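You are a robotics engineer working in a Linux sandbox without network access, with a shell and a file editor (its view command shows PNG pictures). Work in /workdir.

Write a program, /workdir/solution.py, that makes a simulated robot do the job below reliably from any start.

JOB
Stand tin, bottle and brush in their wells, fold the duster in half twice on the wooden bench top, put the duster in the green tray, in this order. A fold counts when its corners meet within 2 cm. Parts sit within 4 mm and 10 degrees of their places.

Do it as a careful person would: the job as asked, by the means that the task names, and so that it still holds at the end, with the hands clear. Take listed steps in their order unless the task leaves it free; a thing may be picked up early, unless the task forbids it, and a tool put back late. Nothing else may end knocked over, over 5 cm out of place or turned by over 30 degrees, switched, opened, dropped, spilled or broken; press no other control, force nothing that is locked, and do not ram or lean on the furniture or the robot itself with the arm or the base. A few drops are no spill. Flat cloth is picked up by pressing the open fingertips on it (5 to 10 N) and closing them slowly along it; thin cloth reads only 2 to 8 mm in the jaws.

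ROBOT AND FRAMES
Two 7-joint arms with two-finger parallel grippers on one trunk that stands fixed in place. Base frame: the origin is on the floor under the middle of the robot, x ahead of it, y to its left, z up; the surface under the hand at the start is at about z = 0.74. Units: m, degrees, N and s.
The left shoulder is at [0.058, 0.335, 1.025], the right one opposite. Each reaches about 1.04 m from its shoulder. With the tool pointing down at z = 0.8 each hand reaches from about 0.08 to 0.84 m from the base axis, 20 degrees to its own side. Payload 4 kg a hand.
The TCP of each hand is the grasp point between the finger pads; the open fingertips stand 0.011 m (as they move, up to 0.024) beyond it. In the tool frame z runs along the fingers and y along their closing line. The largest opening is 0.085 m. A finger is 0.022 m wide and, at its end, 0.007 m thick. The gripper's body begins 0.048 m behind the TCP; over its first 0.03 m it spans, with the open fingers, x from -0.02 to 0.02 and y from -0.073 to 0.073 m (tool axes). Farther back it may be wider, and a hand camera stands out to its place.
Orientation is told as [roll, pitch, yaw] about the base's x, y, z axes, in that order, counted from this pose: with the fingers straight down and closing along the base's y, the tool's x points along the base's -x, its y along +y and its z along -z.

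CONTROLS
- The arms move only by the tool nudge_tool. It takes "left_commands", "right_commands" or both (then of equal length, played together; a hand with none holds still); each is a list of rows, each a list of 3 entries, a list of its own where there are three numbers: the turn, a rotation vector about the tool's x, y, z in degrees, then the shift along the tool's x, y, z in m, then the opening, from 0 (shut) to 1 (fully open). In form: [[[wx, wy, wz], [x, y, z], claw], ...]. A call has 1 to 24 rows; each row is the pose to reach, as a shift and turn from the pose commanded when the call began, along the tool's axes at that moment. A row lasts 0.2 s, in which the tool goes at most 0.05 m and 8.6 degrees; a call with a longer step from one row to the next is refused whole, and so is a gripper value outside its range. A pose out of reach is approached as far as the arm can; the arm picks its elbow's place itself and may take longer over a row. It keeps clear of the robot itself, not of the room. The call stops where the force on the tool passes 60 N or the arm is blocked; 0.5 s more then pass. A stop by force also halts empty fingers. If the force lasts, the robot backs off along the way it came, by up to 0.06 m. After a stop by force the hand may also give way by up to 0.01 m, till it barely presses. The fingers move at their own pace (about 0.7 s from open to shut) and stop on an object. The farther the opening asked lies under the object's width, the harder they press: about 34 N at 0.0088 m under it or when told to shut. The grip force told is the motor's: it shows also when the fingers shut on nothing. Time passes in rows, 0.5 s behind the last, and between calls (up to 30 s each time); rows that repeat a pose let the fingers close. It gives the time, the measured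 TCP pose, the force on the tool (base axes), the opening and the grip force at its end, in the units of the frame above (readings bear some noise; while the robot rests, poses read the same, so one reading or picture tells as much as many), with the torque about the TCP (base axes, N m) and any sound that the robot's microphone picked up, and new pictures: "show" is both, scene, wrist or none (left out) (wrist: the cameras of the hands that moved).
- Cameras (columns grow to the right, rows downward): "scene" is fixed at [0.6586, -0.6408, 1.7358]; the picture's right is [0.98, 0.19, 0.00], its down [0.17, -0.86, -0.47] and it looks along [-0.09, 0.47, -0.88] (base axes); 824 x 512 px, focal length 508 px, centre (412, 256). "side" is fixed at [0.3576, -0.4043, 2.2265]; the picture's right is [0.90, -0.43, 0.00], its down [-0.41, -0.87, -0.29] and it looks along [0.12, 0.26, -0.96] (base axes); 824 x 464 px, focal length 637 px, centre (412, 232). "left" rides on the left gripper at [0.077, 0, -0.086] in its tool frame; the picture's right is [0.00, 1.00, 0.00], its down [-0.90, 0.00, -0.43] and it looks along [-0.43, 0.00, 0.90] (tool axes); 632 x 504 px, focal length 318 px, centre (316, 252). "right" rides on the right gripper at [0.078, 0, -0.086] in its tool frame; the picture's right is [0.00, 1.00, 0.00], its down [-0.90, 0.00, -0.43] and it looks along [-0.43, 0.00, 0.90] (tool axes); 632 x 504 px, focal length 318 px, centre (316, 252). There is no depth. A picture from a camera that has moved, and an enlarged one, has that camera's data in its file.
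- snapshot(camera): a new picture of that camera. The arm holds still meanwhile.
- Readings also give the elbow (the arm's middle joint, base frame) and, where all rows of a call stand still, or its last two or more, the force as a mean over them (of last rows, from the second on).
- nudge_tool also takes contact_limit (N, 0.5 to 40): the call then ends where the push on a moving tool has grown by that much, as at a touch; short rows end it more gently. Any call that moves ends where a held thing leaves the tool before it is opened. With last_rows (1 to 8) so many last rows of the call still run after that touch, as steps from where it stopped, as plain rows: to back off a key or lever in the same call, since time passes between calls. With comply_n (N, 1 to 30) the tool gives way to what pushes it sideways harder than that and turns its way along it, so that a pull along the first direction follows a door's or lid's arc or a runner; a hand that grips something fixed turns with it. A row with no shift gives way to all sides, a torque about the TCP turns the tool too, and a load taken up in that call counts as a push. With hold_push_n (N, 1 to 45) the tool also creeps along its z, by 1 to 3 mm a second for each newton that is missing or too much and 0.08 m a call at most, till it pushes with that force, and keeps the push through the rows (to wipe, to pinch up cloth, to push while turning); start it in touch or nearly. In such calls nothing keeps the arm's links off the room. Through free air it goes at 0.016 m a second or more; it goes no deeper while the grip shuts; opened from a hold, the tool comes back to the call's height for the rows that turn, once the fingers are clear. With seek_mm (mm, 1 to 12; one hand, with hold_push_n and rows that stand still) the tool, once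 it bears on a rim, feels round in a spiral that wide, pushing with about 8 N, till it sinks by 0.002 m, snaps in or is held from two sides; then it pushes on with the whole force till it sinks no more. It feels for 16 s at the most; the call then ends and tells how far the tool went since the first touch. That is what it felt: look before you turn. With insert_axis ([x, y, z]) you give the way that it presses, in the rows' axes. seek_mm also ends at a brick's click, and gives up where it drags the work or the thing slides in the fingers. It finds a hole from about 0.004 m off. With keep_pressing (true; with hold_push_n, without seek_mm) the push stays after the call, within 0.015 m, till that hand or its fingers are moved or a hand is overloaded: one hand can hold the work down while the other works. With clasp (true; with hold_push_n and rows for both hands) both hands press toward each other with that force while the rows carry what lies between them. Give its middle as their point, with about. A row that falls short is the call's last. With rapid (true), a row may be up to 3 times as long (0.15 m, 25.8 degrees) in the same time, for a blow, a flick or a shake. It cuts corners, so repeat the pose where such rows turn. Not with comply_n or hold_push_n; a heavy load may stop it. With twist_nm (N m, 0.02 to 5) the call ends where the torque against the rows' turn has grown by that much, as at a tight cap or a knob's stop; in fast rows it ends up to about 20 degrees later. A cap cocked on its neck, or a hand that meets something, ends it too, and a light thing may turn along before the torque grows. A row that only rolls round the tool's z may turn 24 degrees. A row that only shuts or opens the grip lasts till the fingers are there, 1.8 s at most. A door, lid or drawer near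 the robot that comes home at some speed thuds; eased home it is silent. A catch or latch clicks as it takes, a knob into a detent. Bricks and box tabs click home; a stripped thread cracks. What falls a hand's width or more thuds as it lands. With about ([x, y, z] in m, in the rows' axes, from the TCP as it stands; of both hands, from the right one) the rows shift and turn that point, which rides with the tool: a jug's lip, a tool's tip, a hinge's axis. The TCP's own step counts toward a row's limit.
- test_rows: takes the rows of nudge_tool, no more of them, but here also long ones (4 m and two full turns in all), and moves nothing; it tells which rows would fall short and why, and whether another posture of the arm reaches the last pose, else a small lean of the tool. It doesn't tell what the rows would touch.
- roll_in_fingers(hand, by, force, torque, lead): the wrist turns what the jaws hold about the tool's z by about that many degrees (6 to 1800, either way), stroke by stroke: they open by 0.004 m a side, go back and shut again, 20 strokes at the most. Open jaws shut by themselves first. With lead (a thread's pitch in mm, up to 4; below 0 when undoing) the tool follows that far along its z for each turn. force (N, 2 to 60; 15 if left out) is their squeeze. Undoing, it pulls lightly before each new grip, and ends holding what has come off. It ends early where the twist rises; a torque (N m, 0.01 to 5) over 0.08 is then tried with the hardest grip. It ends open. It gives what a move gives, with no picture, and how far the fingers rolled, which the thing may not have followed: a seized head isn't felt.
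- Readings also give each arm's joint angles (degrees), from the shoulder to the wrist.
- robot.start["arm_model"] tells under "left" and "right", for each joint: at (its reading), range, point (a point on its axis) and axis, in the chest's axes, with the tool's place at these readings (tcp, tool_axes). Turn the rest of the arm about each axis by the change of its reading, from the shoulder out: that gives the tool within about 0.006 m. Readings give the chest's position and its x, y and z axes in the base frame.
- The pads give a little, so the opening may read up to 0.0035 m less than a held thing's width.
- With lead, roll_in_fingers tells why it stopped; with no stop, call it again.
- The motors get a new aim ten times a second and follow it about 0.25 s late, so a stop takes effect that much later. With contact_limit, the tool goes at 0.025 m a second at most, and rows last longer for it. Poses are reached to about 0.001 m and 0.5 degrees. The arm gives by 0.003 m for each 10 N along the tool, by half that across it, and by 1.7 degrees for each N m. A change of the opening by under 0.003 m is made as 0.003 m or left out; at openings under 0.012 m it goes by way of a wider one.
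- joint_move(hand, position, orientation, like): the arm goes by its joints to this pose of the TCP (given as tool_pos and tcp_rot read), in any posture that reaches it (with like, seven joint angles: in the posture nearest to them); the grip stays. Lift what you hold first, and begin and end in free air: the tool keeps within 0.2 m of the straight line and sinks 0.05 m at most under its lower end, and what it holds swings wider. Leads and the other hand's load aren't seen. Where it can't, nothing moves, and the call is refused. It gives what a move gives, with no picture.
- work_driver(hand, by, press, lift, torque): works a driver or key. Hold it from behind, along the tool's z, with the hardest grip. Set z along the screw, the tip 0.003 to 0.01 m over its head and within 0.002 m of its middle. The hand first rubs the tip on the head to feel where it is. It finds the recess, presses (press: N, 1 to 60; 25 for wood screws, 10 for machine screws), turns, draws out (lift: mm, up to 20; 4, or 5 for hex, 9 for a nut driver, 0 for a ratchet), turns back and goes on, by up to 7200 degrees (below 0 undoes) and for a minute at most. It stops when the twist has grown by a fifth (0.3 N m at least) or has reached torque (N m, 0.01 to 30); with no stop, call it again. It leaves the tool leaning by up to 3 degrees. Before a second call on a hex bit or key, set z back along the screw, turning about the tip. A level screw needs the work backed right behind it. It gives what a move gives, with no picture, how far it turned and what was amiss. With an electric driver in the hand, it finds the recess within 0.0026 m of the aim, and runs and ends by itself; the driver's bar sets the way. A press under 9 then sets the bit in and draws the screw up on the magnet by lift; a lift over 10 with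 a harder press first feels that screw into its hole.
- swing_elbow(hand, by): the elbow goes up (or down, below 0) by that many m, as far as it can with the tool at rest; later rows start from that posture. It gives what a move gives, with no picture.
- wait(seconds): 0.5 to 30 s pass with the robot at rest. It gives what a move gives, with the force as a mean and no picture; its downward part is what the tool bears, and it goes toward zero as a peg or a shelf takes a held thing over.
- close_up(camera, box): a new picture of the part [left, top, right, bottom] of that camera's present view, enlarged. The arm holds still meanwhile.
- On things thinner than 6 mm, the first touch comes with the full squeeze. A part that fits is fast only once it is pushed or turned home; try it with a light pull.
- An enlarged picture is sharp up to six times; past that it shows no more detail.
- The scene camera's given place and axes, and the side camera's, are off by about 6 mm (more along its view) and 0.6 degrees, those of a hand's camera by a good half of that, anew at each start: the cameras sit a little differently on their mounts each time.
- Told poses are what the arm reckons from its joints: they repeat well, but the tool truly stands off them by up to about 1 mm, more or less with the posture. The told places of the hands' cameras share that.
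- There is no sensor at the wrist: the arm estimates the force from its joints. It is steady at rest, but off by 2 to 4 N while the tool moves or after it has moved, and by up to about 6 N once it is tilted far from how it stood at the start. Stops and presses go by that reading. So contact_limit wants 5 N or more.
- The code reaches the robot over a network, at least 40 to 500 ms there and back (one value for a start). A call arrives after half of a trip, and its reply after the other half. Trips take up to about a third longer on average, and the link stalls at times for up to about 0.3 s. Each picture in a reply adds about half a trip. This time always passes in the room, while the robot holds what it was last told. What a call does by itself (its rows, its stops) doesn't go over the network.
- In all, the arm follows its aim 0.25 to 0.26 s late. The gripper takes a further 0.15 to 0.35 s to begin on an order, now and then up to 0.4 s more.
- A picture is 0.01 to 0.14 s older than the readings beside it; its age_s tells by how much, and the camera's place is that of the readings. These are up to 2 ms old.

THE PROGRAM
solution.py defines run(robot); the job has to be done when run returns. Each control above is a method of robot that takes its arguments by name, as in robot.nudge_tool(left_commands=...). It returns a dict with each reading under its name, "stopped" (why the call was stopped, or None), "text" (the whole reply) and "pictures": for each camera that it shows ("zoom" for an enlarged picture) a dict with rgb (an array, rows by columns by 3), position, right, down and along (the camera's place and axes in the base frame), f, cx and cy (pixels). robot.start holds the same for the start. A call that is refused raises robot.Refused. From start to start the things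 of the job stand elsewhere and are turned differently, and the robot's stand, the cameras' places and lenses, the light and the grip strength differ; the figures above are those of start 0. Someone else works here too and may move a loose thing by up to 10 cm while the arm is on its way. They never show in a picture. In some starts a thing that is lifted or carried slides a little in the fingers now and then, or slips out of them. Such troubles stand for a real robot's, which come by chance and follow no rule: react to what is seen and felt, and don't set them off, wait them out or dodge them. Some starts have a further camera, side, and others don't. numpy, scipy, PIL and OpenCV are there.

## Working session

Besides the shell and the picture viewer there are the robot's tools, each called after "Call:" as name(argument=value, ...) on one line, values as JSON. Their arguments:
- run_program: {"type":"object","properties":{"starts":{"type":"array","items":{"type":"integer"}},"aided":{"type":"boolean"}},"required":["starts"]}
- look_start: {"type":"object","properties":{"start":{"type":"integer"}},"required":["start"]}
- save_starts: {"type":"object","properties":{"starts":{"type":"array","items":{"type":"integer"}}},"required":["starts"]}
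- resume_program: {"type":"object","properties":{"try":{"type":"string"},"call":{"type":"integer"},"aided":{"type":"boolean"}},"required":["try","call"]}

Start 0 reads:
time: 0.0
left_tool_pos: [0.4892, 0.2378, 1.0632]
left_tcp_rot: [-0.1, -0.1, 0.2]
left_wrist_force: [0.0, 0.0, 0.0]
left_wrist_torque: [0.0, 0.0, 0.0]
left_width: 0.0853
left_gripper_force: 0.0
left_joint angles: [-19.4, 24.5, -48.5, 80.6, 18.2, 82.8, 151.2]
left_elbow: [0.218, 0.394, 1.4101]
right_tool_pos: [0.4812, -0.253, 1.0302]
right_tcp_rot: [0.0, -0.1, 0.0]
right_wrist_force: [0.0, 0.0, 0.0]
right_wrist_torque: [0.0, 0.0, 0.0]
right_width: 0.0853
right_gripper_force: 0.0
right_joint angles: [-33.7, 37.0, -77.4, 87.1, 36.2, 84.7, 135.6]
right_elbow: [0.261, -0.4762, 1.3651]
chest position: [0.0001, 0.0002, 1.0248]
chest axes: [[1.0, 0.0004, 0.0], [-0.0004, 1.0, 0.0], [0.0, 0.0, 1.0]]
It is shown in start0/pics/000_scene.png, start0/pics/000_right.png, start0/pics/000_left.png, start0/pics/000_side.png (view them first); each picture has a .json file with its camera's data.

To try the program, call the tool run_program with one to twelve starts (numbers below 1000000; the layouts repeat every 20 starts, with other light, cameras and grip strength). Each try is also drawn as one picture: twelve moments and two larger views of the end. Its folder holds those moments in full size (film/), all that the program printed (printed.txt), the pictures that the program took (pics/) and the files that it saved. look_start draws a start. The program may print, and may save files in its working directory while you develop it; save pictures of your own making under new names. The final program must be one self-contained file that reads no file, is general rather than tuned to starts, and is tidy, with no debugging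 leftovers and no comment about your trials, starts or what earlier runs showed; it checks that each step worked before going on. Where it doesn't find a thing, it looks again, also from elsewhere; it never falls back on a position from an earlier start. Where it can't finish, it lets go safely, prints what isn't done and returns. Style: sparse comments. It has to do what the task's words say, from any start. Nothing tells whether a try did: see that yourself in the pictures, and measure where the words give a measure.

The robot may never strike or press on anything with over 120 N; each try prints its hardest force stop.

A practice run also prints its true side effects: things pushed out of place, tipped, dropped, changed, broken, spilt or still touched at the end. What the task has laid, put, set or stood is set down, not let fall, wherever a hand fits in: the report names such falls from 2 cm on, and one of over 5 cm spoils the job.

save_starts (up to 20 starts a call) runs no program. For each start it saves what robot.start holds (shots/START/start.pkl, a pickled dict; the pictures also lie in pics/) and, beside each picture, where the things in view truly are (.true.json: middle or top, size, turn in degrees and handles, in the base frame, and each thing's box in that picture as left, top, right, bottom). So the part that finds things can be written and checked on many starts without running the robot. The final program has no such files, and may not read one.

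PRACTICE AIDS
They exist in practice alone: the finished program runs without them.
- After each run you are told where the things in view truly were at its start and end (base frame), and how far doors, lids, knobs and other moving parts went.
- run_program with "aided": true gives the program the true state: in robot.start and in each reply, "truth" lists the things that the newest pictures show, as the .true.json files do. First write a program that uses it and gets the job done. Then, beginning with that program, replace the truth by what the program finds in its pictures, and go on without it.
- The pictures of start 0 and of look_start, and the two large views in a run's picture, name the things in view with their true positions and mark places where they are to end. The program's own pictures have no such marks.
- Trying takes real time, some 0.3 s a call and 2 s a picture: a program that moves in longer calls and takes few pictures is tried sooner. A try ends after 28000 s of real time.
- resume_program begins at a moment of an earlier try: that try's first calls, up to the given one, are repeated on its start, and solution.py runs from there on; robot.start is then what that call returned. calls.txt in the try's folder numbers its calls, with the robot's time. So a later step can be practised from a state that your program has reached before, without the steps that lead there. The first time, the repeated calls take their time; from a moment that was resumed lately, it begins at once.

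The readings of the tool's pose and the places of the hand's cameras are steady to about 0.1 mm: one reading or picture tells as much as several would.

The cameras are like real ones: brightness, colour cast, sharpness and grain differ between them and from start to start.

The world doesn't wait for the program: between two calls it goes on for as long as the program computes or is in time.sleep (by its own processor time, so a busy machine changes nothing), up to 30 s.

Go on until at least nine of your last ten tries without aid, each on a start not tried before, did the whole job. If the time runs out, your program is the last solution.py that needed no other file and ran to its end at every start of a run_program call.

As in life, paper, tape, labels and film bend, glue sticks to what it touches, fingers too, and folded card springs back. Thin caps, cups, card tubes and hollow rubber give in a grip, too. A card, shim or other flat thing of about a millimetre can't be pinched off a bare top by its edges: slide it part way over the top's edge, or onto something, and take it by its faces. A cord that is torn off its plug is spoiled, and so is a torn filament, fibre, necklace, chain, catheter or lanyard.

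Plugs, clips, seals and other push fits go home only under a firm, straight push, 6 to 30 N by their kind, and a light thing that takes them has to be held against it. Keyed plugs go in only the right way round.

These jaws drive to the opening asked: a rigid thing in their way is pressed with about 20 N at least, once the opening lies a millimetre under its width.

```bash
cd /workdir; ls -laR . | head -50; cat start0/pics/*.json; nproc; free -g; python3 -c "import sys,cv2,scipy,numpy;print(sys.version,cv2.__version__,scipy.__version__,numpy.__version__)"; pip list 2>/dev/null
```

```text
.:
total 16
drwxr-xr-x  4 agent agent 4096 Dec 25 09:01 .
drwxr-xr-x 22 root  root  4096 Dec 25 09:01 ..
drwxr-xr-x  2 agent agent 4096 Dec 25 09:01 pics
drwxr-xr-x  3 agent agent 4096 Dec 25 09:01 start0

./pics:
total 8
drwxr-xr-x 2 agent agent 4096 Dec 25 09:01 .
drwxr-xr-x 4 agent agent 4096 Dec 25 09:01 ..

./start0:
total 12
drwxr-xr-x 3 agent agent 4096 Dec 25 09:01 .
drwxr-xr-x 4 agent agent 4096 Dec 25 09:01 ..
drwxr-xr-x 2 agent agent 4096 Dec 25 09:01 pics

./start0/pics:
total 1912
drwxr-xr-x 2 agent agent   4096 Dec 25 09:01 .
drwxr-xr-x 3 agent agent   4096 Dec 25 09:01 ..
-rw-r--r-- 1 agent agent    197 Jan  1  1970 000_left.json
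-rw-r--r-- 1 agent agent 476711 Jan  1  1970 000_left.png
-rw-r--r-- 1 agent agent    198 Jan  1  1970 000_right.json
-rw-r--r-- 1 agent agent 414436 Jan  1  1970 000_right.png
-rw-r--r-- 1 agent agent    195 Jan  1  1970 000_scene.json
-rw-r--r-- 1 agent agent 539564 Jan  1  1970 000_scene.png
-rw-r--r-- 1 agent agent    198 Jan  1  1970 000_side.json
-rw-r--r-- 1 agent agent 493446 Jan  1  1970 000_side.png
{"position": [0.4121, 0.2381, 1.1495], "right": [-0.0029, 1.0, -0.0024], "down": [0.9023, 0.0037, 0.4311], "along": [0.4312, -0.0009, -0.9023], "f": 317.6, "cx": 316.0, "cy": 252.0, "age_s": 0.038}{"position": [0.4036, -0.2535, 1.1165], "right": [0.0003, 1.0, -0.0002], "down": [0.9024, -0.0001, 0.4309], "along": [0.4309, -0.0004, -0.9024], "f": 317.6, "cx": 316.0, "cy": 252.0, "age_s": 0.026}{"position": [0.6586, -0.6408, 1.7358], "right": [0.9812, 0.1928, 0.0], "down": [0.1697, -0.8635, -0.475], "along": [-0.0916, 0.4661, -0.88], "f": 507.6, "cx": 412.0, "cy": 256.0, "age_s": 0.034}{"position": [0.3576, -0.4043, 2.2265], "right": [0.9045, -0.4265, 0.0], "down": [-0.408, -0.8652, -0.2915], "along": [0.1244, 0.2637, -0.9566], "f": 637.4, "cx": 412.0, "cy": 232.0, "age_s": 0.037}2
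               total        used        free      shared  buff/cache   available
Mem:               3           0           3           0           0           3
Swap:              0           0           0
3.13.15 (main, Aug  5 2026, 12:25:43) [GCC 15.3.0] 4.12.0 1.16.1 2.3.5
```

View /workdir/start0/pics/000_scene.png

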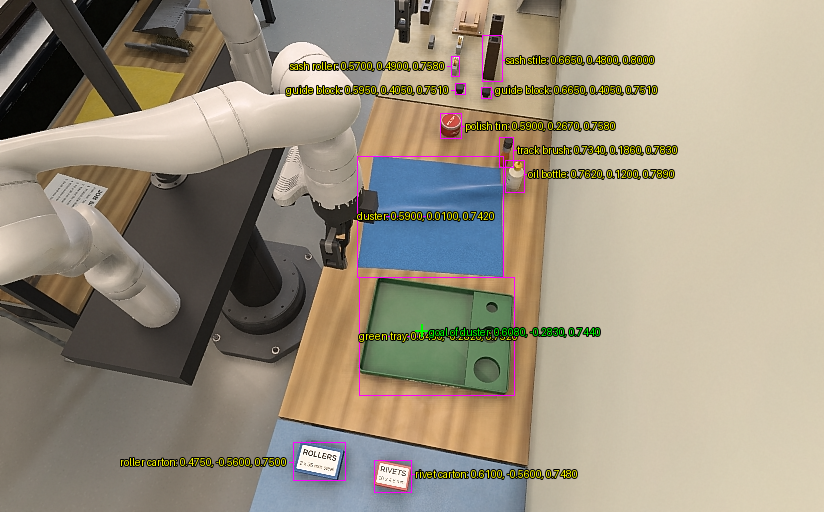

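View /workdir/start0/pics/000_right.png

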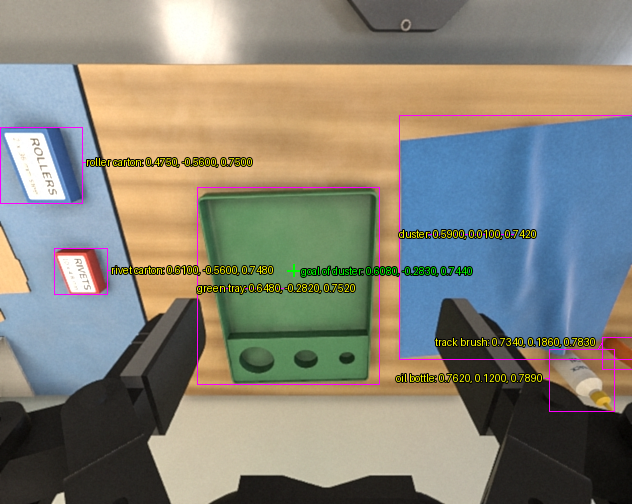

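View /workdir/start0/pics/000_left.png

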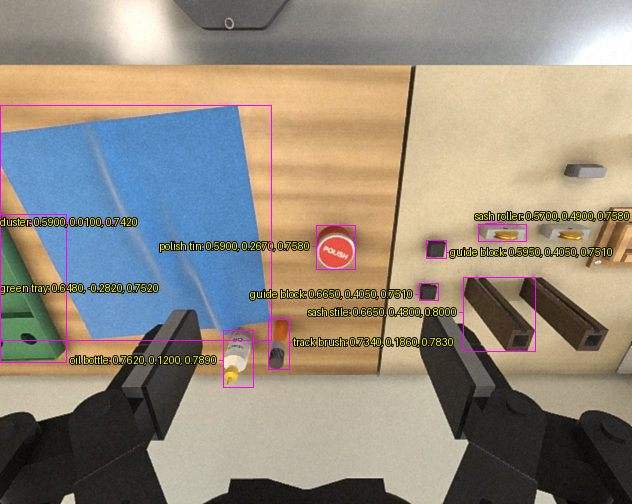

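View /workdir/start0/pics/000_side.png

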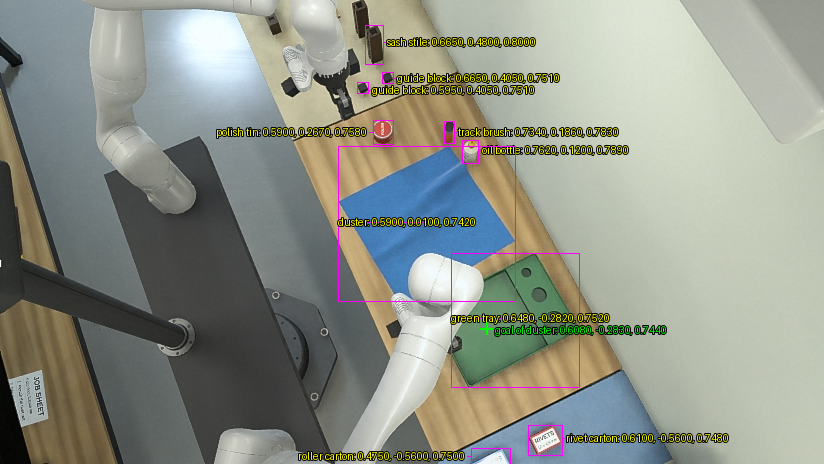

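Call:
save_starts(starts=[0,1,2,3,4,5,6,7,8,9,10,11,12,13,14,15,16,17,18,19])

```text
shots/0: start.pkl, pics/000_scene.true.json, pics/000_right.true.json, pics/000_left.true.json, pics/000_side.true.json
shots/1: start.pkl, pics/000_scene.true.json, pics/000_right.true.json, pics/000_left.true.json, pics/000_side.true.json
shots/2: start.pkl, pics/000_scene.true.json, pics/000_right.true.json, pics/000_left.true.json, pics/000_side.true.json
shots/3: start.pkl, pics/000_scene.true.json, pics/000_right.true.json, pics/000_left.true.json, pics/000_side.true.json
shots/4: start.pkl, pics/000_scene.true.json, pics/000_right.true.json, pics/000_left.true.json, pics/000_side.true.json
shots/5: start.pkl, pics/000_scene.true.json, pics/000_right.true.json, pics/000_left.true.json, pics/000_side.true.json
shots/6: start.pkl, pics/000_scene.true.json, pics/000_right.true.json, pics/000_left.true.json, pics/000_side.true.json
shots/7: start.pkl, pics/000_scene.true.json, pics/000_right.true.json, pics/000_left.true.json, pics/000_side.true.json
shots/8: start.pkl, pics/000_scene.true.json, pics/000_right.true.json, pics/000_left.true.json, pics/000_side.true.json
shots/9: start.pkl, pics/000_scene.true.json, pics/000_right.true.json, pics/000_left.true.json, pics/000_side.true.json
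shots/10: start.pkl, pics/000_scene.true.json, pics/000_right.true.json, pics/000_left.true.json, pics/000_side.true.json
shots/11: start.pkl, pics/000_scene.true.json, pics/000_right.true.json, pics/000_left.true.json, pics/000_side.true.json
shots/12: start.pkl, pics/000_scene.true.json, pics/000_right.true.json, pics/000_left.true.json, pics/000_side.true.json
shots/13: start.pkl, pics/000_scene.true.json, pics/000_right.true.json, pics/000_left.true.json, pics/000_side.true.json
shots/14: start.pkl, pics/000_scene.true.json, pics/000_right.true.json, pics/000_left.true.json, pics/000_side.true.json
shots/15: start.pkl, pics/000_scene.true.json, pics/000_right.true.json, pics/000_left.true.json, pics/000_side.true.json
shots/16: start.pkl, pics/000_scene.true.json, pics/000_right.true.json, pics/000_left.true.json, pics/000_side.true.json
shots/17: start.pkl, pics/000_scene.true.json, pics/000_right.true.json, pics/000_left.true.json, pics/000_side.true.json
shots/18: start.pkl, pics/000_scene.true.json, pics/000_right.true.json, pics/000_left.true.json, pics/000_side.true.json
shots/19: start.pkl, pics/000_scene.true.json, pics/000_right.true.json, pics/000_left.true.json, pics/000_side.true.json
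```

```bash
cd /workdir; ls shots/0 shots/0/pics; cat shots/0/pics/000_scene.true.json; echo; cat shots/0/pics/000_right.true.json; python3 -c "
import pickle
s=pickle.load(open('shots/0/start.pkl','rb'))
for k,v in s.items():
    if k=='pictures':
        for c,p in v.items(): print(c,{a:(b if a!='rgb' else b.shape) for a,b in p.items()})
    else: print(k,':',v)
"
```

```text
shots/0:
pics
start.pkl

shots/0/pics:
000_left.json
000_left.png
000_left.true.json
000_right.json
000_right.png
000_right.true.json
000_scene.json
000_scene.png
000_scene.true.json
000_side.json
000_side.png
000_side.true.json
{"time_s": 0.0, "things": [{"name": "green tray", "centre": [0.648, -0.282, 0.752], "size": [0.29, 0.206, 0.024], "yaw": 2.0, "tilt": 0, "foot_top_z": [0.74, 0.764], "box": [359, 277, 514, 395]}, {"name": "polish tin", "centre": [0.59, 0.267, 0.758], "size": [0.05, 0.05, 0.037], "yaw": 67.0, "tilt": 0, "foot_top_z": [0.74, 0.777], "box": [440, 113, 461, 138]}, {"name": "oil bottle", "centre": [0.762, 0.12, 0.789], "size": [0.034, 0.034, 0.098], "yaw": -82.0, "tilt": 0, "foot_top_z": [0.74, 0.838], "box": [505, 160, 524, 192]}, {"name": "track brush", "centre": [0.734, 0.186, 0.783], "size": [0.022, 0.022, 0.086], "yaw": 8.0, "tilt": 0, "foot_top_z": [0.74, 0.826], "box": [499, 137, 513, 167]}, {"name": "duster", "centre": [0.59, 0.01, 0.742], "corners": [[0.415, 0.15, 0.741], [0.448, -0.161, 0.741], [0.765, -0.126, 0.742], [0.729, 0.17, 0.741]], "top_z": 0.763, "own_corners": [[0.415, 0.15, 0.741], [0.448, -0.161, 0.741], [0.765, -0.126, 0.742], [0.729, 0.17, 0.741]], "lies_open": 0.98, "box": [357, 156, 503, 277]}, {"name": "wooden bench top", "top": [0.612, -0.075, 0.74], "size": [0.825, 0.453], "yaw": 90.0}, {"name": "green tray", "top": [0.608, -0.283, 0.744], "size":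 [0.2, 0.196], "yaw": 2.0}, {"name": "guide block", "centre": [0.595, 0.405, 0.751], "size": [0.022, 0.022, 0.022], "yaw": -90.0, "tilt": 0, "foot_top_z": [0.74, 0.762], "box": [455, 83, 465, 94]}, {"name": "guide block", "centre": [0.665, 0.405, 0.751], "size": [0.022, 0.022, 0.022], "yaw": -90.0, "tilt": 0, "foot_top_z": [0.74, 0.762], "box": [481, 87, 491, 98]}, {"name": "sash stile", "centre": [0.665, 0.48, 0.8], "size": [0.032, 0.026, 0.12], "yaw": -180.0, "tilt": 0, "foot_top_z": [0.74, 0.86], "box": [482, 35, 502, 81]}, {"name": "sash roller", "centre": [0.57, 0.49, 0.758], "size": [0.05, 0.014, 0.037], "yaw": -90.0, "tilt": 0, "foot_top_z": [0.74, 0.777], "box": [451, 56, 459, 76]}, {"name": "roller carton", "centre": [0.475, -0.56, 0.75], "size": [0.08, 0.05, 0.02], "yaw": 0.0, "tilt": 0, "foot_top_z": [0.74, 0.76], "box": [293, 442, 345, 480]}, {"name": "rivet carton", "centre": [0.61, -0.56, 0.748], "size": [0.06, 0.04, 0.017], "yaw": 0.0, "tilt": 0, "foot_top_z": [0.74, 0.757], "box": [374, 460, 411, 492]}]}
{"time_s": 0.0, "things": [{"name": "green tray", "centre": [0.648, -0.282, 0.752], "size": [0.29, 0.206, 0.024], "yaw": 2.0, "tilt": 0, "foot_top_z": [0.74, 0.764], "box": [197, 187, 379, 384]}, {"name": "polish tin", "centre": [0.59, 0.267, 0.758], "size": [0.05, 0.05, 0.037], "yaw": 67.0, "tilt": 0, "foot_top_z": [0.74, 0.777]}, {"name": "oil bottle", "centre": [0.762, 0.12, 0.789], "size": [0.034, 0.034, 0.098], "yaw": -82.0, "tilt": 0, "foot_top_z": [0.74, 0.838], "box": [549, 349, 614, 411]}, {"name": "track brush", "centre": [0.734, 0.186, 0.783], "size": [0.022, 0.022, 0.086], "yaw": 8.0, "tilt": 0, "foot_top_z": [0.74, 0.826], "box": [602, 337, 632, 369]}, {"name": "duster", "centre": [0.59, 0.01, 0.742], "corners": [[0.415, 0.15, 0.741], [0.448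, -0.161, 0.741], [0.765, -0.126, 0.742], [0.729, 0.17, 0.741]], "top_z": 0.763, "own_corners": [[0.415, 0.15, 0.741], [0.448, -0.161, 0.741], [0.765, -0.126, 0.742], [0.729, 0.17, 0.741]], "lies_open": 0.98, "box": [399, 115, 632, 359]}, {"name": "wooden bench top", "top": [0.612, -0.075, 0.74], "size": [0.825, 0.453], "yaw": 90.0}, {"name": "green tray", "top": [0.608, -0.283, 0.744], "size": [0.2, 0.196], "yaw": 2.0}, {"name": "guide block", "centre": [0.595, 0.405, 0.751], "size": [0.022, 0.022, 0.022], "yaw": -90.0, "tilt": 0, "foot_top_z": [0.74, 0.762]}, {"name": "guide block", "centre": [0.665, 0.405, 0.751], "size": [0.022, 0.022, 0.022], "yaw": -90.0, "tilt": 0, "foot_top_z": [0.74, 0.762]}, {"name": "sash stile", "centre": [0.665, 0.48, 0.8], "size": [0.032, 0.026, 0.12], "yaw": -180.0, "tilt": 0, "foot_top_z": [0.74, 0.86]}, {"name": "sash roller", "centre": [0.57, 0.49, 0.758], "size": [0.05, 0.014, 0.037], "yaw": -90.0, "tilt": 0, "foot_top_z": [0.74, 0.777]}, {"name": "roller carton", "centre": [0.475, -0.56, 0.75], "size": [0.08, 0.05, 0.02], "yaw": 0.0, "tilt": 0, "foot_top_z": [0.74, 0.76], "box": [0, 127, 82, 203]}, {"name": "rivet carton", "centre": [0.61, -0.56, 0.748], "size": [0.06, 0.04, 0.017], "yaw": 0.0, "tilt": 0, "foot_top_z": [0.74, 0.757], "box": [54, 248, 107, 294]}]}stopped : None
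text : time: 0.0
left_tool_pos: [0.4892, 0.2378, 1.0632]
left_tcp_rot: [-0.1, -0.1, 0.2]
left_wrist_force: [0.0, 0.0, 0.0]
left_wrist_torque: [0.0, 0.0, 0.0]
left_width: 0.0853
left_gripper_force: 0.0
left_joint angles: [-19.4, 24.5, -48.5, 80.6, 18.2, 82.8, 151.2]
left_elbow: [0.218, 0.394, 1.4101]
right_tool_pos: [0.4812, -0.253, 1.0302]
right_tcp_rot: [0.0, -0.1, 0.0]
right_wrist_force: [0.0, 0.0, 0.0]
right_wrist_torque: [0.0, 0.0, 0.0]
right_width: 0.0853
right_gripper_force: 0.0
right_joint angles: [-33.7, 37.0, -77.4, 87.1, 36.2, 84.7, 135.6]
right_elbow: [0.261, -0.4762, 1.3651]
chest position: [0.0001, 0.0002, 1.0248]
chest axes: [[1.0, 0.0004, 0.0], [-0.0004, 1.0, 0.0], [0.0, 0.0, 1.0]]
time : 0.0
left_tool_pos : [0.4892, 0.2378, 1.0632]
left_tcp_rot : [-0.1, -0.1, 0.2]
left_wrist_force : [0.0, 0.0, 0.0]
left_wrist_torque : [0.0, 0.0, 0.0]
left_width : 0.0853
left_gripper_force : 0.0
left_joint angles : [-19.4, 24.5, -48.5, 80.6, 18.2, 82.8, 151.2]
left_elbow : [0.218, 0.394, 1.4101]
right_tool_pos : [0.4812, -0.253, 1.0302]
right_tcp_rot : [0.0, -0.1, 0.0]
right_wrist_force : [0.0, 0.0, 0.0]
right_wrist_torque : [0.0, 0.0, 0.0]
right_width : 0.0853
right_gripper_force : 0.0
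right_joint angles : [-33.7, 37.0, -77.4, 87.1, 36.2, 84.7, 135.6]
right_elbow : [0.261, -0.4762, 1.3651]
chest position : [0.0001, 0.0002, 1.0248]
chest axes : [[1.0, 0.0004, 0.0], [-0.0004, 1.0, 0.0], [0.0, 0.0, 1.0]]
scene {'position': array([ 0.6586, -0.6408,  1.7358]), 'right': array([0.9812, 0.1928, 0.    ]), 'down': array([ 0.1697, -0.8635, -0.475 ]), 'along': array([-0.0916,  0.4661, -0.88  ]), 'f': 507.6, 'cx': 412.0, 'cy': 256.0, 'age_s': 0.034, 'rgb': (512, 824, 3)}
right {'position': array([ 0.4036, -0.2535,  1.1165]), 'right': array([ 3.e-04,  1.e+00, -2.e-04]), 'down': array([ 9.024e-01, -1.000e-04,  4.309e-01]), 'along': array([ 4.309e-01, -4.000e-04, -9.024e-01]), 'f': 317.6, 'cx': 316.0, 'cy': 252.0, 'age_s': 0.026, 'rgb': (504, 632, 3)}
left {'position': array([0.4121, 0.2381, 1.1495]), 'right': array([-0.0029,  1.    , -0.0024]), 'down': array([0.9023, 0.0037, 0.4311]), 'along': array([ 4.312e-01, -9.000e-04, -9.023e-01]), 'f': 317.6, 'cx': 316.0, 'cy': 252.0, 'age_s': 0.038, 'rgb': (504, 632, 3)}
side {'position': array([ 0.3576, -0.4043,  2.2265]), 'right': array([ 0.9045, -0.4265,  0.    ]), 'down': array([-0.408 , -0.8652, -0.2915]), 'along': array([ 0.1244,  0.2637, -0.9566]), 'f': 637.4, 'cx': 412.0, 'cy': 232.0, 'age_s': 0.037, 'rgb': (464, 824, 3)}
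arm_model : {'left': {'at': [-19.43, 24.51, -48.48, 80.63, 18.21, 82.81, 151.18], 'range': [[-175.0, 175.0], [-126.0, 126.0], [-175.0, 175.0], [2.0, 145.0], [-175.0, 175.0], [-117.0, 117.0], [-175.0, 175.0]], 'point': [[0.06, 0.33, -0.1284], [0.0582, 0.3351, 0.0], [0.1384, 0.3701, 0.1914], [0.218, 0.3937, 0.3848], [0.3968, 0.289, 0.3612], [0.4889, 0.2384, 0.3481], [0.4891, 0.238, 0.1807]], 'axis': [[0.0, 0.0, -1.0], [-0.3327, 0.943, 0.0], [0.3912, 0.138, 0.9099], [0.422, 0.8517, -0.3106], [0.8706, -0.4763, -0.1231], [0.4799, 0.8773, -0.0005], [0.0016, -0.0014, -1.0]], 'slides': [False, False, False, False, False, False, False], 'tcp': [0.4893, 0.2378, 0.0386], 'tool_axes': [[-1.0, -0.0024, -0.0016], [-0.0024, 1.0, -0.0014], [0.0016, -0.0014, -1.0]]}, 'right': {'at': [-33.72, 37.0, -77.35, 87.09, 36.16, 84.7, 135.56], 'range': [[-175.0, 175.0], [-126.0, 126.0], [-175.0, 175.0], [2.0, 145.0], [-175.0, 175.0], [-117.0, 117.0], [-175.0, 175.0]], 'point': [[0.06, -0.33, -0.1284], [0.057, -0.3345, 0.0], [0.1588, -0.4101, 0.168], [0.2608, -0.4764, 0.3398], [0.4057, -0.3273, 0.3245], [0.481, -0.2534, 0.3149], [0.4811, -0.2532, 0.1474]], 'axis': [[0.0, 0.0, 1.0], [0.5551, 0.8318, 0.0], [-0.5006, 0.3341, -0.7986], [-0.5266, 0.6147, 0.5873], [-0.7116, -0.6967, 0.0911], [-0.6996, 0.7145, -0.0004], [-0.0012, -0.0006, 1.0]], 'slides': [False, False, False, False, False, False, False], 'tcp': [0.4812, -0.2531, 0.0054], 'tool_axes': [[-1.0, 0.0008, -0.0012], [0.0008, 1.0, 0.0006], [0.0012, 0.0006, -1.0]]}}
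```

```bash
cd /workdir; cat > dump.py <<'E'
import json,pickle,sys
for s in range(20):
    t=json.load(open(f'shots/{s}/pics/000_scene.true.json'))['things']
    for c in ('left','right','side'):
        for x in json.load(open(f'shots/{s}/pics/000_{c}.true.json'))['things']:
            if not any(y['name']==x['name'] and y.get('centre')==x.get('centre') for y in t): t.append(x)
    st=pickle.load(open(f'shots/{s}/start.pkl','rb'))
    print('==',s,st['left_tool_pos'],st['right_tool_pos'],st['left_tcp_rot'],st['right_tcp_rot'],st['chest position'],[ (k,round(st[k]['f'])) for k in ('scene','left','right','side') if k in st])
    for x in t:
        if x['name'] in('green tray','polish tin','oil bottle','track brush','duster','wooden bench top'):
            print('  ',{k:v for k,v in x.items() if k not in('box','tilt','own_corners')})
    print('   others',sorted(set(x['name'] for x in t)-{'green tray','polish tin','oil bottle','track brush','duster','wooden bench top'}))
E
python3 dump.py | tr -d "'" 
```

```text
== 0 [0.4892, 0.2378, 1.0632] [0.4812, -0.253, 1.0302] [-0.1, -0.1, 0.2] [0.0, -0.1, 0.0] [0.0001, 0.0002, 1.0248] []
   {name: green tray, centre: [0.648, -0.282, 0.752], size: [0.29, 0.206, 0.024], yaw: 2.0, foot_top_z: [0.74, 0.764]}
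   {name: polish tin, centre: [0.59, 0.267, 0.758], size: [0.05, 0.05, 0.037], yaw: 67.0, foot_top_z: [0.74, 0.777]}
   {name: oil bottle, centre: [0.762, 0.12, 0.789], size: [0.034, 0.034, 0.098], yaw: -82.0, foot_top_z: [0.74, 0.838]}
   {name: track brush, centre: [0.734, 0.186, 0.783], size: [0.022, 0.022, 0.086], yaw: 8.0, foot_top_z: [0.74, 0.826]}
   {name: duster, centre: [0.59, 0.01, 0.742], corners: [[0.415, 0.15, 0.741], [0.448, -0.161, 0.741], [0.765, -0.126, 0.742], [0.729, 0.17, 0.741]], top_z: 0.763, lies_open: 0.98}
   {name: wooden bench top, top: [0.612, -0.075, 0.74], size: [0.825, 0.453], yaw: 90.0}
   {name: green tray, top: [0.608, -0.283, 0.744], size: [0.2, 0.196], yaw: 2.0}
   others [guide block, rivet carton, roller carton, sash roller, sash stile]
== 1 [0.5202, 0.1578, 0.9856] [0.5115, -0.1842, 0.9973] [0.0, 0.0, 0.1] [0.0, 0.0, 0.0] [0.0002, 0.0001, 1.0248] []
   {name: green tray, centre: [0.468, -0.291, 0.752], size: [0.29, 0.206, 0.024], yaw: -12.0, foot_top_z: [0.74, 0.764]}
   {name: polish tin, centre: [0.59, 0.321, 0.758], size: [0.05, 0.05, 0.037], yaw: 74.0, foot_top_z: [0.74, 0.777]}
   {name: oil bottle, centre: [0.46, 0.262, 0.789], size: [0.034, 0.034, 0.098], yaw: 43.0, foot_top_z: [0.74, 0.838]}
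   {name: track brush, centre: [0.657, 0.092, 0.783], size: [0.022, 0.022, 0.086], yaw: 143.0, foot_top_z: [0.74, 0.826]}
   {name: duster, centre: [0.44, 0.06, 0.742], corners: [[0.265, 0.199, 0.741], [0.298, -0.111, 0.741], [0.615, -0.076, 0.742], [0.579, 0.22, 0.741]], top_z: 0.763, lies_open: 0.98}
   {name: wooden bench top, top: [0.462, -0.025, 0.74], size: [0.825, 0.453], yaw: 90.0}
   {name: green tray, top: [0.429, -0.283, 0.744], size: [0.2, 0.196], yaw: -12.0}
   others [guide block, rivet carton, roller carton, sash stile]
== 2 [0.4897, 0.2347, 1.0256] [0.5002, -0.212, 1.0582] [0.0, 0.0, 0.0] [0.0, -0.1, 0.0] [-0.0, 0.0, 1.0249] []
   {name: green tray, centre: [0.455, -0.293, 0.752], size: [0.29, 0.206, 0.024], yaw: 175.0, foot_top_z: [0.74, 0.764]}
   {name: polish tin, centre: [0.625, 0.127, 0.758], size: [0.05, 0.05, 0.037], yaw: 172.0, foot_top_z: [0.74, 0.777]}
   {name: oil bottle, centre: [0.592, 0.285, 0.789], size: [0.034, 0.034, 0.098], yaw: 160.0, foot_top_z: [0.74, 0.838]}
   {name: track brush, centre: [0.447, 0.225, 0.783], size: [0.022, 0.022, 0.086], yaw: -116.0, foot_top_z: [0.74, 0.826]}
   {name: duster, centre: [0.44, 0.01, 0.742], corners: [[0.265, 0.149, 0.741], [0.298, -0.161, 0.741], [0.615, -0.126, 0.742], [0.579, 0.17, 0.741]], top_z: 0.763, lies_open: 0.98}
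   {name: wooden bench top, top: [0.462, -0.075, 0.74], size: [0.825, 0.453], yaw: 90.0}
   {name: green tray, top: [0.495, -0.296, 0.744], size: [0.2, 0.196], yaw: 175.0}
   others [guide block, sash roller, sash stile]
== 3 [0.4149, 0.1976, 1.0871] [0.5081, -0.1928, 1.0206] [0.1, 0.0, 0.1] [0.0, 0.0, 0.0] [-0.0002, -0.0, 1.0248] []
   {name: green tray, centre: [0.577, -0.295, 0.752], size: [0.29, 0.206, 0.024], yaw: -12.0, foot_top_z: [0.74, 0.764]}
   {name: polish tin, centre: [0.646, 0.282, 0.758], size: [0.05, 0.05, 0.037], yaw: -115.0, foot_top_z: [0.74, 0.777]}
   {name: oil bottle, centre: [0.731, 0.179, 0.789], size: [0.034, 0.034, 0.098], yaw: 66.0, foot_top_z: [0.74, 0.838]}
   {name: track brush, centre: [0.555, 0.29, 0.783], size: [0.022, 0.022, 0.086], yaw: -34.0, foot_top_z: [0.74, 0.826]}
   {name: duster, centre: [0.511, 0.077, 0.742], corners: [[0.344, 0.225, 0.741], [0.361, -0.087, 0.741], [0.679, -0.068, 0.742], [0.659, 0.23, 0.741]], top_z: 0.762, lies_open: 0.98}
   {name: wooden bench top, top: [0.561, -0.025, 0.74], size: [0.825, 0.453], yaw: 90.0}
   {name: green tray, top: [0.538, -0.286, 0.744], size: [0.2, 0.196], yaw: -12.0}
   others [guide block, rivet carton, roller carton]
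== 4 [0.5151, 0.1745, 1.0144] [0.5026, -0.2061, 1.0333] [0.0, -0.1, 0.2] [0.0, 0.0, 0.0] [0.0001, 0.0001, 1.0248] []
   {name: green tray, centre: [0.568, -0.292, 0.752], size: [0.29, 0.206, 0.024], yaw: -13.0, foot_top_z: [0.74, 0.764]}
   {name: polish tin, centre: [0.636, 0.297, 0.758], size: [0.05, 0.05, 0.037], yaw: 44.0, foot_top_z: [0.74, 0.777]}
   {name: oil bottle, centre: [0.748, 0.117, 0.789], size: [0.034, 0.034, 0.098], yaw: 124.0, foot_top_z: [0.74, 0.838]}
   {name: track brush, centre: [0.395, 0.236, 0.783], size: [0.022, 0.022, 0.086], yaw: -50.0, foot_top_z: [0.74, 0.826]}
   {name: duster, centre: [0.54, 0.06, 0.742], corners: [[0.365, 0.199, 0.741], [0.398, -0.111, 0.741], [0.715, -0.076, 0.742], [0.679, 0.22, 0.741]], top_z: 0.763, lies_open: 0.98}
   {name: wooden bench top, top: [0.562, -0.025, 0.74], size: [0.825, 0.453], yaw: 90.0}
   {name: green tray, top: [0.529, -0.283, 0.744], size: [0.2, 0.196], yaw: -13.0}
   others [guide block, rivet carton, roller carton, sash roller, sash stile]
== 5 [0.5203, 0.3502, 0.9872] [0.4552, -0.0649, 1.0047] [-0.1, 0.0, 0.1] [0.0, 0.0, 0.0] [0.0, 0.0001, 1.0248] []
   {name: green tray, centre: [0.556, -0.174, 0.752], size: [0.29, 0.206, 0.024], yaw: -87.0, foot_top_z: [0.74, 0.764]}
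   {name: polish tin, centre: [0.538, 0.387, 0.759], size: [0.05, 0.05, 0.037], yaw: 87.0, foot_top_z: [0.74, 0.779]}
   {name: oil bottle, centre: [0.659, 0.427, 0.789], size: [0.034, 0.034, 0.098], yaw: 164.0, foot_top_z: [0.74, 0.838]}
   {name: track brush, centre: [0.648, 0.346, 0.783], size: [0.022, 0.022, 0.086], yaw: -78.0, foot_top_z: [0.74, 0.826]}
   {name: duster, centre: [0.447, 0.208, 0.742], corners: [[0.263, 0.335, 0.741], [0.317, 0.027, 0.741], [0.631, 0.085, 0.742], [0.577, 0.377, 0.741]], top_z: 0.763, lies_open: 0.98}
   {name: wooden bench top, top: [0.461, 0.075, 0.74], size: [0.825, 0.453], yaw: 90.0}
   {name: green tray, top: [0.554, -0.134, 0.744], size: [0.2, 0.196], yaw: -87.0}
   others [guide block, rivet carton, roller carton, sash roller, sash stile]
== 6 [0.3021, 0.5804, 1.0565] [0.5011, -0.2106, 1.011] [0.0, 0.0, 0.1] [-0.1, 0.0, 0.1] [0.0001, -0.0, 1.0248] []
   {name: green tray, centre: [0.604, -0.266, 0.752], size: [0.29, 0.206, 0.024], yaw: 81.0, foot_top_z: [0.74, 0.764]}
   {name: polish tin, centre: [0.722, 0.236, 0.758], size: [0.05, 0.05, 0.037], yaw: 105.0, foot_top_z: [0.74, 0.777]}
   {name: oil bottle, centre: [0.44, 0.272, 0.789], size: [0.034, 0.034, 0.098], yaw: -83.0, foot_top_z: [0.74, 0.838]}
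   {name: track brush, centre: [0.608, 0.289, 0.783], size: [0.022, 0.022, 0.086], yaw: 14.0, foot_top_z: [0.74, 0.826]}
   {name: duster, centre: [0.54, 0.06, 0.742], corners: [[0.365, 0.199, 0.741], [0.398, -0.111, 0.741], [0.715, -0.076, 0.742], [0.679, 0.22, 0.741]], top_z: 0.763, lies_open: 0.98}
   {name: wooden bench top, top: [0.562, -0.025, 0.74], size: [0.825, 0.453], yaw: 90.0}
   {name: green tray, top: [0.598, -0.306, 0.744], size: [0.2, 0.196], yaw: 81.0}
   others [dust seal, guide block, rivet carton, roller carton, roller rail, sash roller, sash stile]
== 7 [0.5238, 0.3462, 1.0134] [0.4541, -0.0723, 1.0807] [0.0, -0.1, 0.1] [-0.1, 0.0, 0.0] [-0.0001, -0.0001, 1.0246] []
   {name: green tray, centre: [0.504, -0.207, 0.752], size: [0.29, 0.206, 0.024], yaw: 28.0, foot_top_z: [0.74, 0.764]}
   {name: polish tin, centre: [0.669, 0.391, 0.758], size: [0.05, 0.05, 0.037], yaw: -16.0, foot_top_z: [0.74, 0.777]}
   {name: oil bottle, centre: [0.511, 0.344, 0.789], size: [0.034, 0.034, 0.098], yaw: 26.0, foot_top_z: [0.74, 0.838]}
   {name: track brush, centre: [0.587, 0.393, 0.783], size: [0.022, 0.022, 0.086], yaw: -108.0, foot_top_z: [0.74, 0.826]}
   {name: duster, centre: [0.49, 0.16, 0.742], corners: [[0.315, 0.299, 0.741], [0.348, -0.011, 0.741], [0.665, 0.024, 0.742], [0.63, 0.319, 0.741]], top_z: 0.763, lies_open: 0.98}
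   {name: wooden bench top, top: [0.511, 0.075, 0.74], size: [0.825, 0.453], yaw: 90.0}
   {name: green tray, top: [0.469, -0.226, 0.744], size: [0.2, 0.196], yaw: 28.0}
   others [guide block, sash roller, sash stile]
== 8 [0.4835, 0.2482, 1.0531] [0.5058, -0.1993, 1.0198] [0.0, 0.0, 0.0] [0.1, -0.1, 0.1] [0.0, -0.0001, 1.0249] []
   {name: green tray, centre: [0.442, -0.254, 0.752], size: [0.29, 0.206, 0.024], yaw: 33.0, foot_top_z: [0.74, 0.764]}
   {name: polish tin, centre: [0.623, 0.298, 0.758], size: [0.05, 0.05, 0.037], yaw: -136.0, foot_top_z: [0.74, 0.777]}
   {name: oil bottle, centre: [0.293, 0.291, 0.789], size: [0.034, 0.034, 0.098], yaw: 13.0, foot_top_z: [0.74, 0.838]}
   {name: track brush, centre: [0.432, 0.289, 0.783], size: [0.022, 0.022, 0.086], yaw: -174.0, foot_top_z: [0.74, 0.826]}
   {name: duster, centre: [0.44, 0.11, 0.742], corners: [[0.265, 0.249, 0.741], [0.298, -0.061, 0.741], [0.615, -0.026, 0.742], [0.579, 0.27, 0.741]], top_z: 0.763, lies_open: 0.98}
   {name: wooden bench top, top: [0.461, 0.025, 0.74], size: [0.825, 0.453], yaw: 90.0}
   {name: green tray, top: [0.408, -0.276, 0.744], size: [0.2, 0.196], yaw: 33.0}
   others [guide block, rivet carton, roller carton, sash stile]
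== 9 [0.4465, 0.1083, 1.0713] [0.4683, -0.2765, 1.0545] [-0.1, 0.0, -0.1] [0.0, -0.1, -0.1] [-0.0001, 0.0001, 1.0248] []
   {name: green tray, centre: [0.503, -0.374, 0.752], size: [0.29, 0.206, 0.024], yaw: 17.0, foot_top_z: [0.74, 0.764]}
   {name: polish tin, centre: [0.578, 0.279, 0.758], size: [0.05, 0.05, 0.037], yaw: -29.0, foot_top_z: [0.74, 0.777]}
   {name: oil bottle, centre: [0.584, 0.155, 0.789], size: [0.034, 0.034, 0.098], yaw: -88.0, foot_top_z: [0.74, 0.838]}
   {name: track brush, centre: [0.673, 0.169, 0.783], size: [0.022, 0.022, 0.086], yaw: -168.0, foot_top_z: [0.74, 0.826]}
   {name: duster, centre: [0.49, -0.04, 0.742], corners: [[0.315, 0.099, 0.741], [0.348, -0.211, 0.741], [0.665, -0.176, 0.742], [0.629, 0.12, 0.741]], top_z: 0.763, lies_open: 0.98}
   {name: wooden bench top, top: [0.512, -0.125, 0.74], size: [0.825, 0.453], yaw: 90.0}
   {name: green tray, top: [0.465, -0.386, 0.744], size: [0.2, 0.196], yaw: 17.0}
   others [guide block, sash stile]
== 10 [0.5378, 0.2998, 0.9952] [0.4481, -0.1067, 1.039] [0.0, 0.1, 0.0] [-0.1, -0.1, 0.1] [0.0, 0.0002, 1.0246] []
   {name: green tray, centre: [0.505, -0.244, 0.752], size: [0.29, 0.206, 0.024], yaw: -115.0, foot_top_z: [0.74, 0.764]}
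   {name: polish tin, centre: [0.597, 0.314, 0.758], size: [0.05, 0.05, 0.037], yaw: -12.0, foot_top_z: [0.74, 0.777]}
   {name: oil bottle, centre: [0.414, 0.282, 0.789], size: [0.034, 0.034, 0.098], yaw: 178.0, foot_top_z: [0.74, 0.838]}
   {name: track brush, centre: [0.536, 0.379, 0.783], size: [0.022, 0.022, 0.086], yaw: -32.0, foot_top_z: [0.74, 0.826]}
   {name: duster, centre: [0.49, 0.11, 0.742], corners: [[0.315, 0.249, 0.741], [0.348, -0.061, 0.741], [0.665, -0.026, 0.742], [0.63, 0.269, 0.741]], top_z: 0.763, lies_open: 0.98}
   {name: wooden bench top, top: [0.511, 0.025, 0.74], size: [0.825, 0.453], yaw: 90.0}
   {name: green tray, top: [0.522, -0.208, 0.744], size: [0.2, 0.196], yaw: -115.0}
   others [guide block, sash roller, sash stile]
== 11 [0.4674, 0.2775, 1.0636] [0.4377, -0.1408, 1.0615] [0.0, 0.0, 0.1] [0.1, 0.0, 0.1] [-0.0001, 0.0, 1.0247] []
   {name: green tray, centre: [0.593, -0.261, 0.752], size: [0.29, 0.206, 0.024], yaw: -25.0, foot_top_z: [0.74, 0.764]}
   {name: polish tin, centre: [0.736, 0.301, 0.758], size: [0.05, 0.05, 0.037], yaw: -75.0, foot_top_z: [0.74, 0.777]}
   {name: oil bottle, centre: [0.497, 0.343, 0.789], size: [0.034, 0.034, 0.098], yaw: 33.0, foot_top_z: [0.74, 0.838]}
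   {name: track brush, centre: [0.658, 0.37, 0.783], size: [0.022, 0.022, 0.086], yaw: -75.0, foot_top_z: [0.74, 0.826]}
   {name: duster, centre: [0.54, 0.11, 0.742], corners: [[0.365, 0.249, 0.741], [0.398, -0.061, 0.741], [0.715, -0.026, 0.742], [0.679, 0.27, 0.741]], top_z: 0.763, lies_open: 0.98}
   {name: wooden bench top, top: [0.561, 0.025, 0.74], size: [0.825, 0.453], yaw: 90.0}
   {name: green tray, top: [0.556, -0.244, 0.744], size: [0.2, 0.196], yaw: -25.0}
   others [guide block, roller carton, sash roller, sash stile]
== 12 [0.4573, 0.2942, 1.0382] [0.4423, -0.1245, 1.0446] [0.0, -0.1, 0.1] [0.0, 0.0, 0.0] [0.0, -0.0001, 1.025] []
   {name: green tray, centre: [0.578, -0.259, 0.752], size: [0.29, 0.206, 0.024], yaw: -11.0, foot_top_z: [0.74, 0.764]}
   {name: polish tin, centre: [0.668, 0.288, 0.758], size: [0.05, 0.05, 0.037], yaw: -98.0, foot_top_z: [0.74, 0.777]}
   {name: oil bottle, centre: [0.441, 0.335, 0.789], size: [0.034, 0.034, 0.098], yaw: 40.0, foot_top_z: [0.74, 0.838]}
   {name: track brush, centre: [0.632, 0.363, 0.783], size: [0.022, 0.022, 0.086], yaw: 88.0, foot_top_z: [0.74, 0.826]}
   {name: duster, centre: [0.549, 0.067, 0.742], corners: [[0.375, 0.207, 0.741], [0.407, -0.104, 0.741], [0.724, -0.07, 0.742], [0.689, 0.227, 0.741]], top_z: 0.763, lies_open: 0.98}
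   {name: wooden bench top, top: [0.562, -0.025, 0.74], size: [0.825, 0.453], yaw: 90.0}
   {name: green tray, top: [0.539, -0.251, 0.744], size: [0.2, 0.196], yaw: -11.0}
   others [dust seal, guide block, sash roller, sash stile]
== 13 [0.4222, 0.1826, 1.0855] [0.5085, -0.1919, 0.9823] [0.0, 0.1, 0.0] [0.1, -0.1, 0.0] [-0.0002, 0.0, 1.0247] []
   {name: green tray, centre: [0.567, -0.299, 0.752], size: [0.29, 0.206, 0.024], yaw: 78.0, foot_top_z: [0.74, 0.764]}
   {name: polish tin, centre: [0.674, 0.293, 0.758], size: [0.05, 0.05, 0.037], yaw: 12.0, foot_top_z: [0.74, 0.777]}
   {name: oil bottle, centre: [0.547, 0.247, 0.79], size: [0.034, 0.034, 0.098], yaw: -115.0, foot_top_z: [0.739, 0.84]}
   {name: track brush, centre: [0.611, 0.325, 0.783], size: [0.022, 0.022, 0.086], yaw: -131.0, foot_top_z: [0.74, 0.826]}
   {name: duster, centre: [0.528, 0.087, 0.742], corners: [[0.355, 0.224, 0.741], [0.388, -0.082, 0.741], [0.701, -0.049, 0.742], [0.669, 0.243, 0.741]], top_z: 0.764, lies_open: 0.96}
   {name: wooden bench top, top: [0.562, -0.025, 0.74], size: [0.825, 0.453], yaw: 90.0}
   {name: green tray, top: [0.559, -0.338, 0.744], size: [0.2, 0.196], yaw: 78.0}
   others [guide block, rivet carton, roller carton]
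== 14 [0.4291, 0.1656, 1.0545] [0.4948, -0.2248, 1.001] [0.0, 0.0, 0.0] [0.0, 0.0, 0.0] [0.0, -0.0, 1.0247] []
   {name: green tray, centre: [0.497, -0.319, 0.752], size: [0.29, 0.206, 0.024], yaw: 3.0, foot_top_z: [0.74, 0.764]}
   {name: polish tin, centre: [0.57, 0.221, 0.758], size: [0.05, 0.05, 0.037], yaw: 159.0, foot_top_z: [0.74, 0.777]}
   {name: oil bottle, centre: [0.461, 0.241, 0.789], size: [0.034, 0.034, 0.098], yaw: 170.0, foot_top_z: [0.74, 0.838]}
   {name: track brush, centre: [0.637, 0.117, 0.783], size: [0.022, 0.022, 0.086], yaw: 143.0, foot_top_z: [0.74, 0.826]}
   {name: duster, centre: [0.42, 0.019, 0.742], corners: [[0.246, 0.16, 0.741], [0.278, -0.152, 0.741], [0.594, -0.118, 0.742], [0.56, 0.178, 0.741]], top_z: 0.762, lies_open: 0.98}
   {name: wooden bench top, top: [0.462, -0.075, 0.74], size: [0.825, 0.453], yaw: 90.0}
   {name: green tray, top: [0.457, -0.321, 0.744], size: [0.2, 0.196], yaw: 3.0}
   others [guide block, rivet carton, sash roller, sash stile]
== 15 [0.4559, 0.2957, 1.0744] [0.5356, -0.0934, 0.9919] [0.0, 0.0, 0.0] [0.0, -0.1, 0.1] [0.0001, 0.0, 1.0248] []
   {name: green tray, centre: [0.416, -0.207, 0.752], size: [0.29, 0.206, 0.024], yaw: 16.0, foot_top_z: [0.74, 0.764]}
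   {name: polish tin, centre: [0.652, 0.248, 0.758], size: [0.05, 0.05, 0.037], yaw: -96.0, foot_top_z: [0.74, 0.777]}
   {name: oil bottle, centre: [0.379, 0.351, 0.789], size: [0.034, 0.034, 0.098], yaw: 154.0, foot_top_z: [0.74, 0.838]}
   {name: track brush, centre: [0.467, 0.287, 0.783], size: [0.022, 0.022, 0.086], yaw: -165.0, foot_top_z: [0.74, 0.826]}
   {name: duster, centre: [0.416, 0.105, 0.742], corners: [[0.233, 0.234, 0.741], [0.285, -0.075, 0.741], [0.599, -0.02, 0.742], [0.545, 0.273, 0.741]], top_z: 0.762, lies_open: 0.98}
   {name: wooden bench top, top: [0.462, 0.025, 0.74], size: [0.825, 0.453], yaw: 90.0}
   {name: green tray, top: [0.377, -0.218, 0.744], size: [0.2, 0.196], yaw: 16.0}
   others [guide block, rivet carton, sash roller, sash stile]
== 16 [0.4485, 0.1005, 1.0477] [0.544, -0.3945, 1.0192] [0.0, 0.0, 0.1] [0.0, -0.1, 0.1] [-0.0001, -0.0, 1.0248] []
   {name: green tray, centre: [0.56, -0.395, 0.752], size: [0.29, 0.206, 0.024], yaw: -7.0, foot_top_z: [0.74, 0.764]}
   {name: polish tin, centre: [0.482, 0.17, 0.758], size: [0.05, 0.05, 0.037], yaw: 33.0, foot_top_z: [0.74, 0.777]}
   {name: oil bottle, centre: [0.736, -0.04, 0.789], size: [0.034, 0.034, 0.098], yaw: -109.0, foot_top_z: [0.74, 0.838]}
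   {name: track brush, centre: [0.69, 0.156, 0.783], size: [0.022, 0.022, 0.086], yaw: -106.0, foot_top_z: [0.74, 0.826]}
   {name: duster, centre: [0.515, -0.06, 0.742], corners: [[0.331, 0.067, 0.741], [0.386, -0.241, 0.741], [0.699, -0.183, 0.742], [0.643, 0.11, 0.741]], top_z: 0.762, lies_open: 0.98}
   {name: wooden bench top, top: [0.562, -0.125, 0.74], size: [0.825, 0.453], yaw: 90.0}
   {name: green tray, top: [0.521, -0.39, 0.744], size: [0.2, 0.196], yaw: -7.0}
   others [brown card box inner wall, guide block, rivet carton, roller carton, sash stile]
== 17 [0.4709, 0.2712, 1.0106] [0.5195, -0.1584, 1.005] [0.0, 0.0, 0.0] [0.2, 0.0, 0.1] [0.0, -0.0001, 1.0249] []
   {name: green tray, centre: [0.533, -0.279, 0.752], size: [0.29, 0.206, 0.024], yaw: -21.0, foot_top_z: [0.74, 0.764]}
   {name: polish tin, centre: [0.543, 0.279, 0.758], size: [0.05, 0.05, 0.037], yaw: 126.0, foot_top_z: [0.74, 0.777]}
   {name: oil bottle, centre: [0.742, 0.243, 0.789], size: [0.034, 0.034, 0.098], yaw: -64.0, foot_top_z: [0.74, 0.838]}
   {name: track brush, centre: [0.638, 0.269, 0.783], size: [0.022, 0.022, 0.086], yaw: 138.0, foot_top_z: [0.74, 0.826]}
   {name: duster, centre: [0.54, 0.06, 0.742], corners: [[0.365, 0.199, 0.741], [0.398, -0.111, 0.741], [0.715, -0.076, 0.742], [0.679, 0.22, 0.741]], top_z: 0.763, lies_open: 0.98}
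   {name: wooden bench top, top: [0.562, -0.025, 0.74], size: [0.825, 0.453], yaw: 90.0}
   {name: green tray, top: [0.496, -0.264, 0.744], size: [0.2, 0.196], yaw: -21.0}
   others [dust seal, guide block, rivet carton, roller carton, sash roller, sash stile]
== 18 [0.5018, 0.2081, 1.0247] [0.5373, -0.2288, 0.9811] [0.0, 0.0, 0.0] [0.0, 0.1, -0.1] [-0.0001, -0.0001, 1.0248] []
   {name: green tray, centre: [0.589, -0.331, 0.752], size: [0.29, 0.206, 0.024], yaw: 150.0, foot_top_z: [0.74, 0.764]}
   {name: polish tin, centre: [0.755, 0.189, 0.758], size: [0.05, 0.05, 0.037], yaw: -116.0, foot_top_z: [0.74, 0.777]}
   {name: oil bottle, centre: [0.536, 0.246, 0.789], size: [0.034, 0.034, 0.098], yaw: -117.0, foot_top_z: [0.74, 0.838]}
   {name: track brush, centre: [0.731, 0.027, 0.783], size: [0.022, 0.022, 0.086], yaw: -98.0, foot_top_z: [0.74, 0.826]}
   {name: duster, centre: [0.54, 0.01, 0.742], corners: [[0.365, 0.149, 0.741], [0.398, -0.161, 0.741], [0.715, -0.126, 0.742], [0.68, 0.169, 0.741]], top_z: 0.763, lies_open: 0.98}
   {name: wooden bench top, top: [0.561, -0.075, 0.74], size: [0.825, 0.453], yaw: 90.0}
   {name: green tray, top: [0.624, -0.351, 0.744], size: [0.2, 0.196], yaw: 150.0}
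   others [guide block, rivet carton, roller carton, sash roller, sash stile]
== 19 [0.5125, 0.1801, 1.0351] [0.5112, -0.1867, 0.9822] [0.1, -0.1, 0.0] [0.0, 0.1, 0.0] [-0.0, 0.0001, 1.0247] []
   {name: green tray, centre: [0.517, -0.289, 0.752], size: [0.29, 0.206, 0.024], yaw: 8.0, foot_top_z: [0.74, 0.764]}
   {name: polish tin, centre: [0.737, 0.274, 0.758], size: [0.05, 0.05, 0.037], yaw: -163.0, foot_top_z: [0.74, 0.777]}
   {name: oil bottle, centre: [0.587, 0.302, 0.789], size: [0.034, 0.034, 0.098], yaw: 70.0, foot_top_z: [0.74, 0.838]}
   {name: track brush, centre: [0.746, 0.182, 0.783], size: [0.022, 0.022, 0.086], yaw: 177.0, foot_top_z: [0.74, 0.826]}
   {name: duster, centre: [0.524, 0.049, 0.742], corners: [[0.355, 0.195, 0.741], [0.376, -0.117, 0.741], [0.694, -0.093, 0.742], [0.669, 0.204, 0.741]], top_z: 0.762, lies_open: 0.98}
   {name: wooden bench top, top: [0.562, -0.025, 0.74], size: [0.825, 0.453], yaw: 90.0}
   {name: green tray, top: [0.478, -0.295, 0.744], size: [0.2, 0.196], yaw: 8.0}
   others [guide block, rivet carton, roller carton, sash stile]
```

```bash
cd /workdir; mkdir -p v; python3 -c "
import cv2,numpy as np
for cam in ('scene',):
  for part in (0,1):
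    ims=[cv2.resize(cv2.imread(f'shots/{s}/pics/000_{cam}.png'),(494,307),interpolation=cv2.INTER_AREA) for s in range(part*12,min(20,part*12+12))]
    for i,im in enumerate(ims): cv2.putText(im,str(i+part*12),(5,25),0,0.8,(0,0,255),2)
    while len(ims)%3: ims.append(ims[0]*0)
    cv2.imwrite(f'v/m_{cam}{part}.png',np.vstack([np.hstack(ims[i:i+3]) for i in range(0,len(ims),3)]))
"
```

```text
(no output)
```

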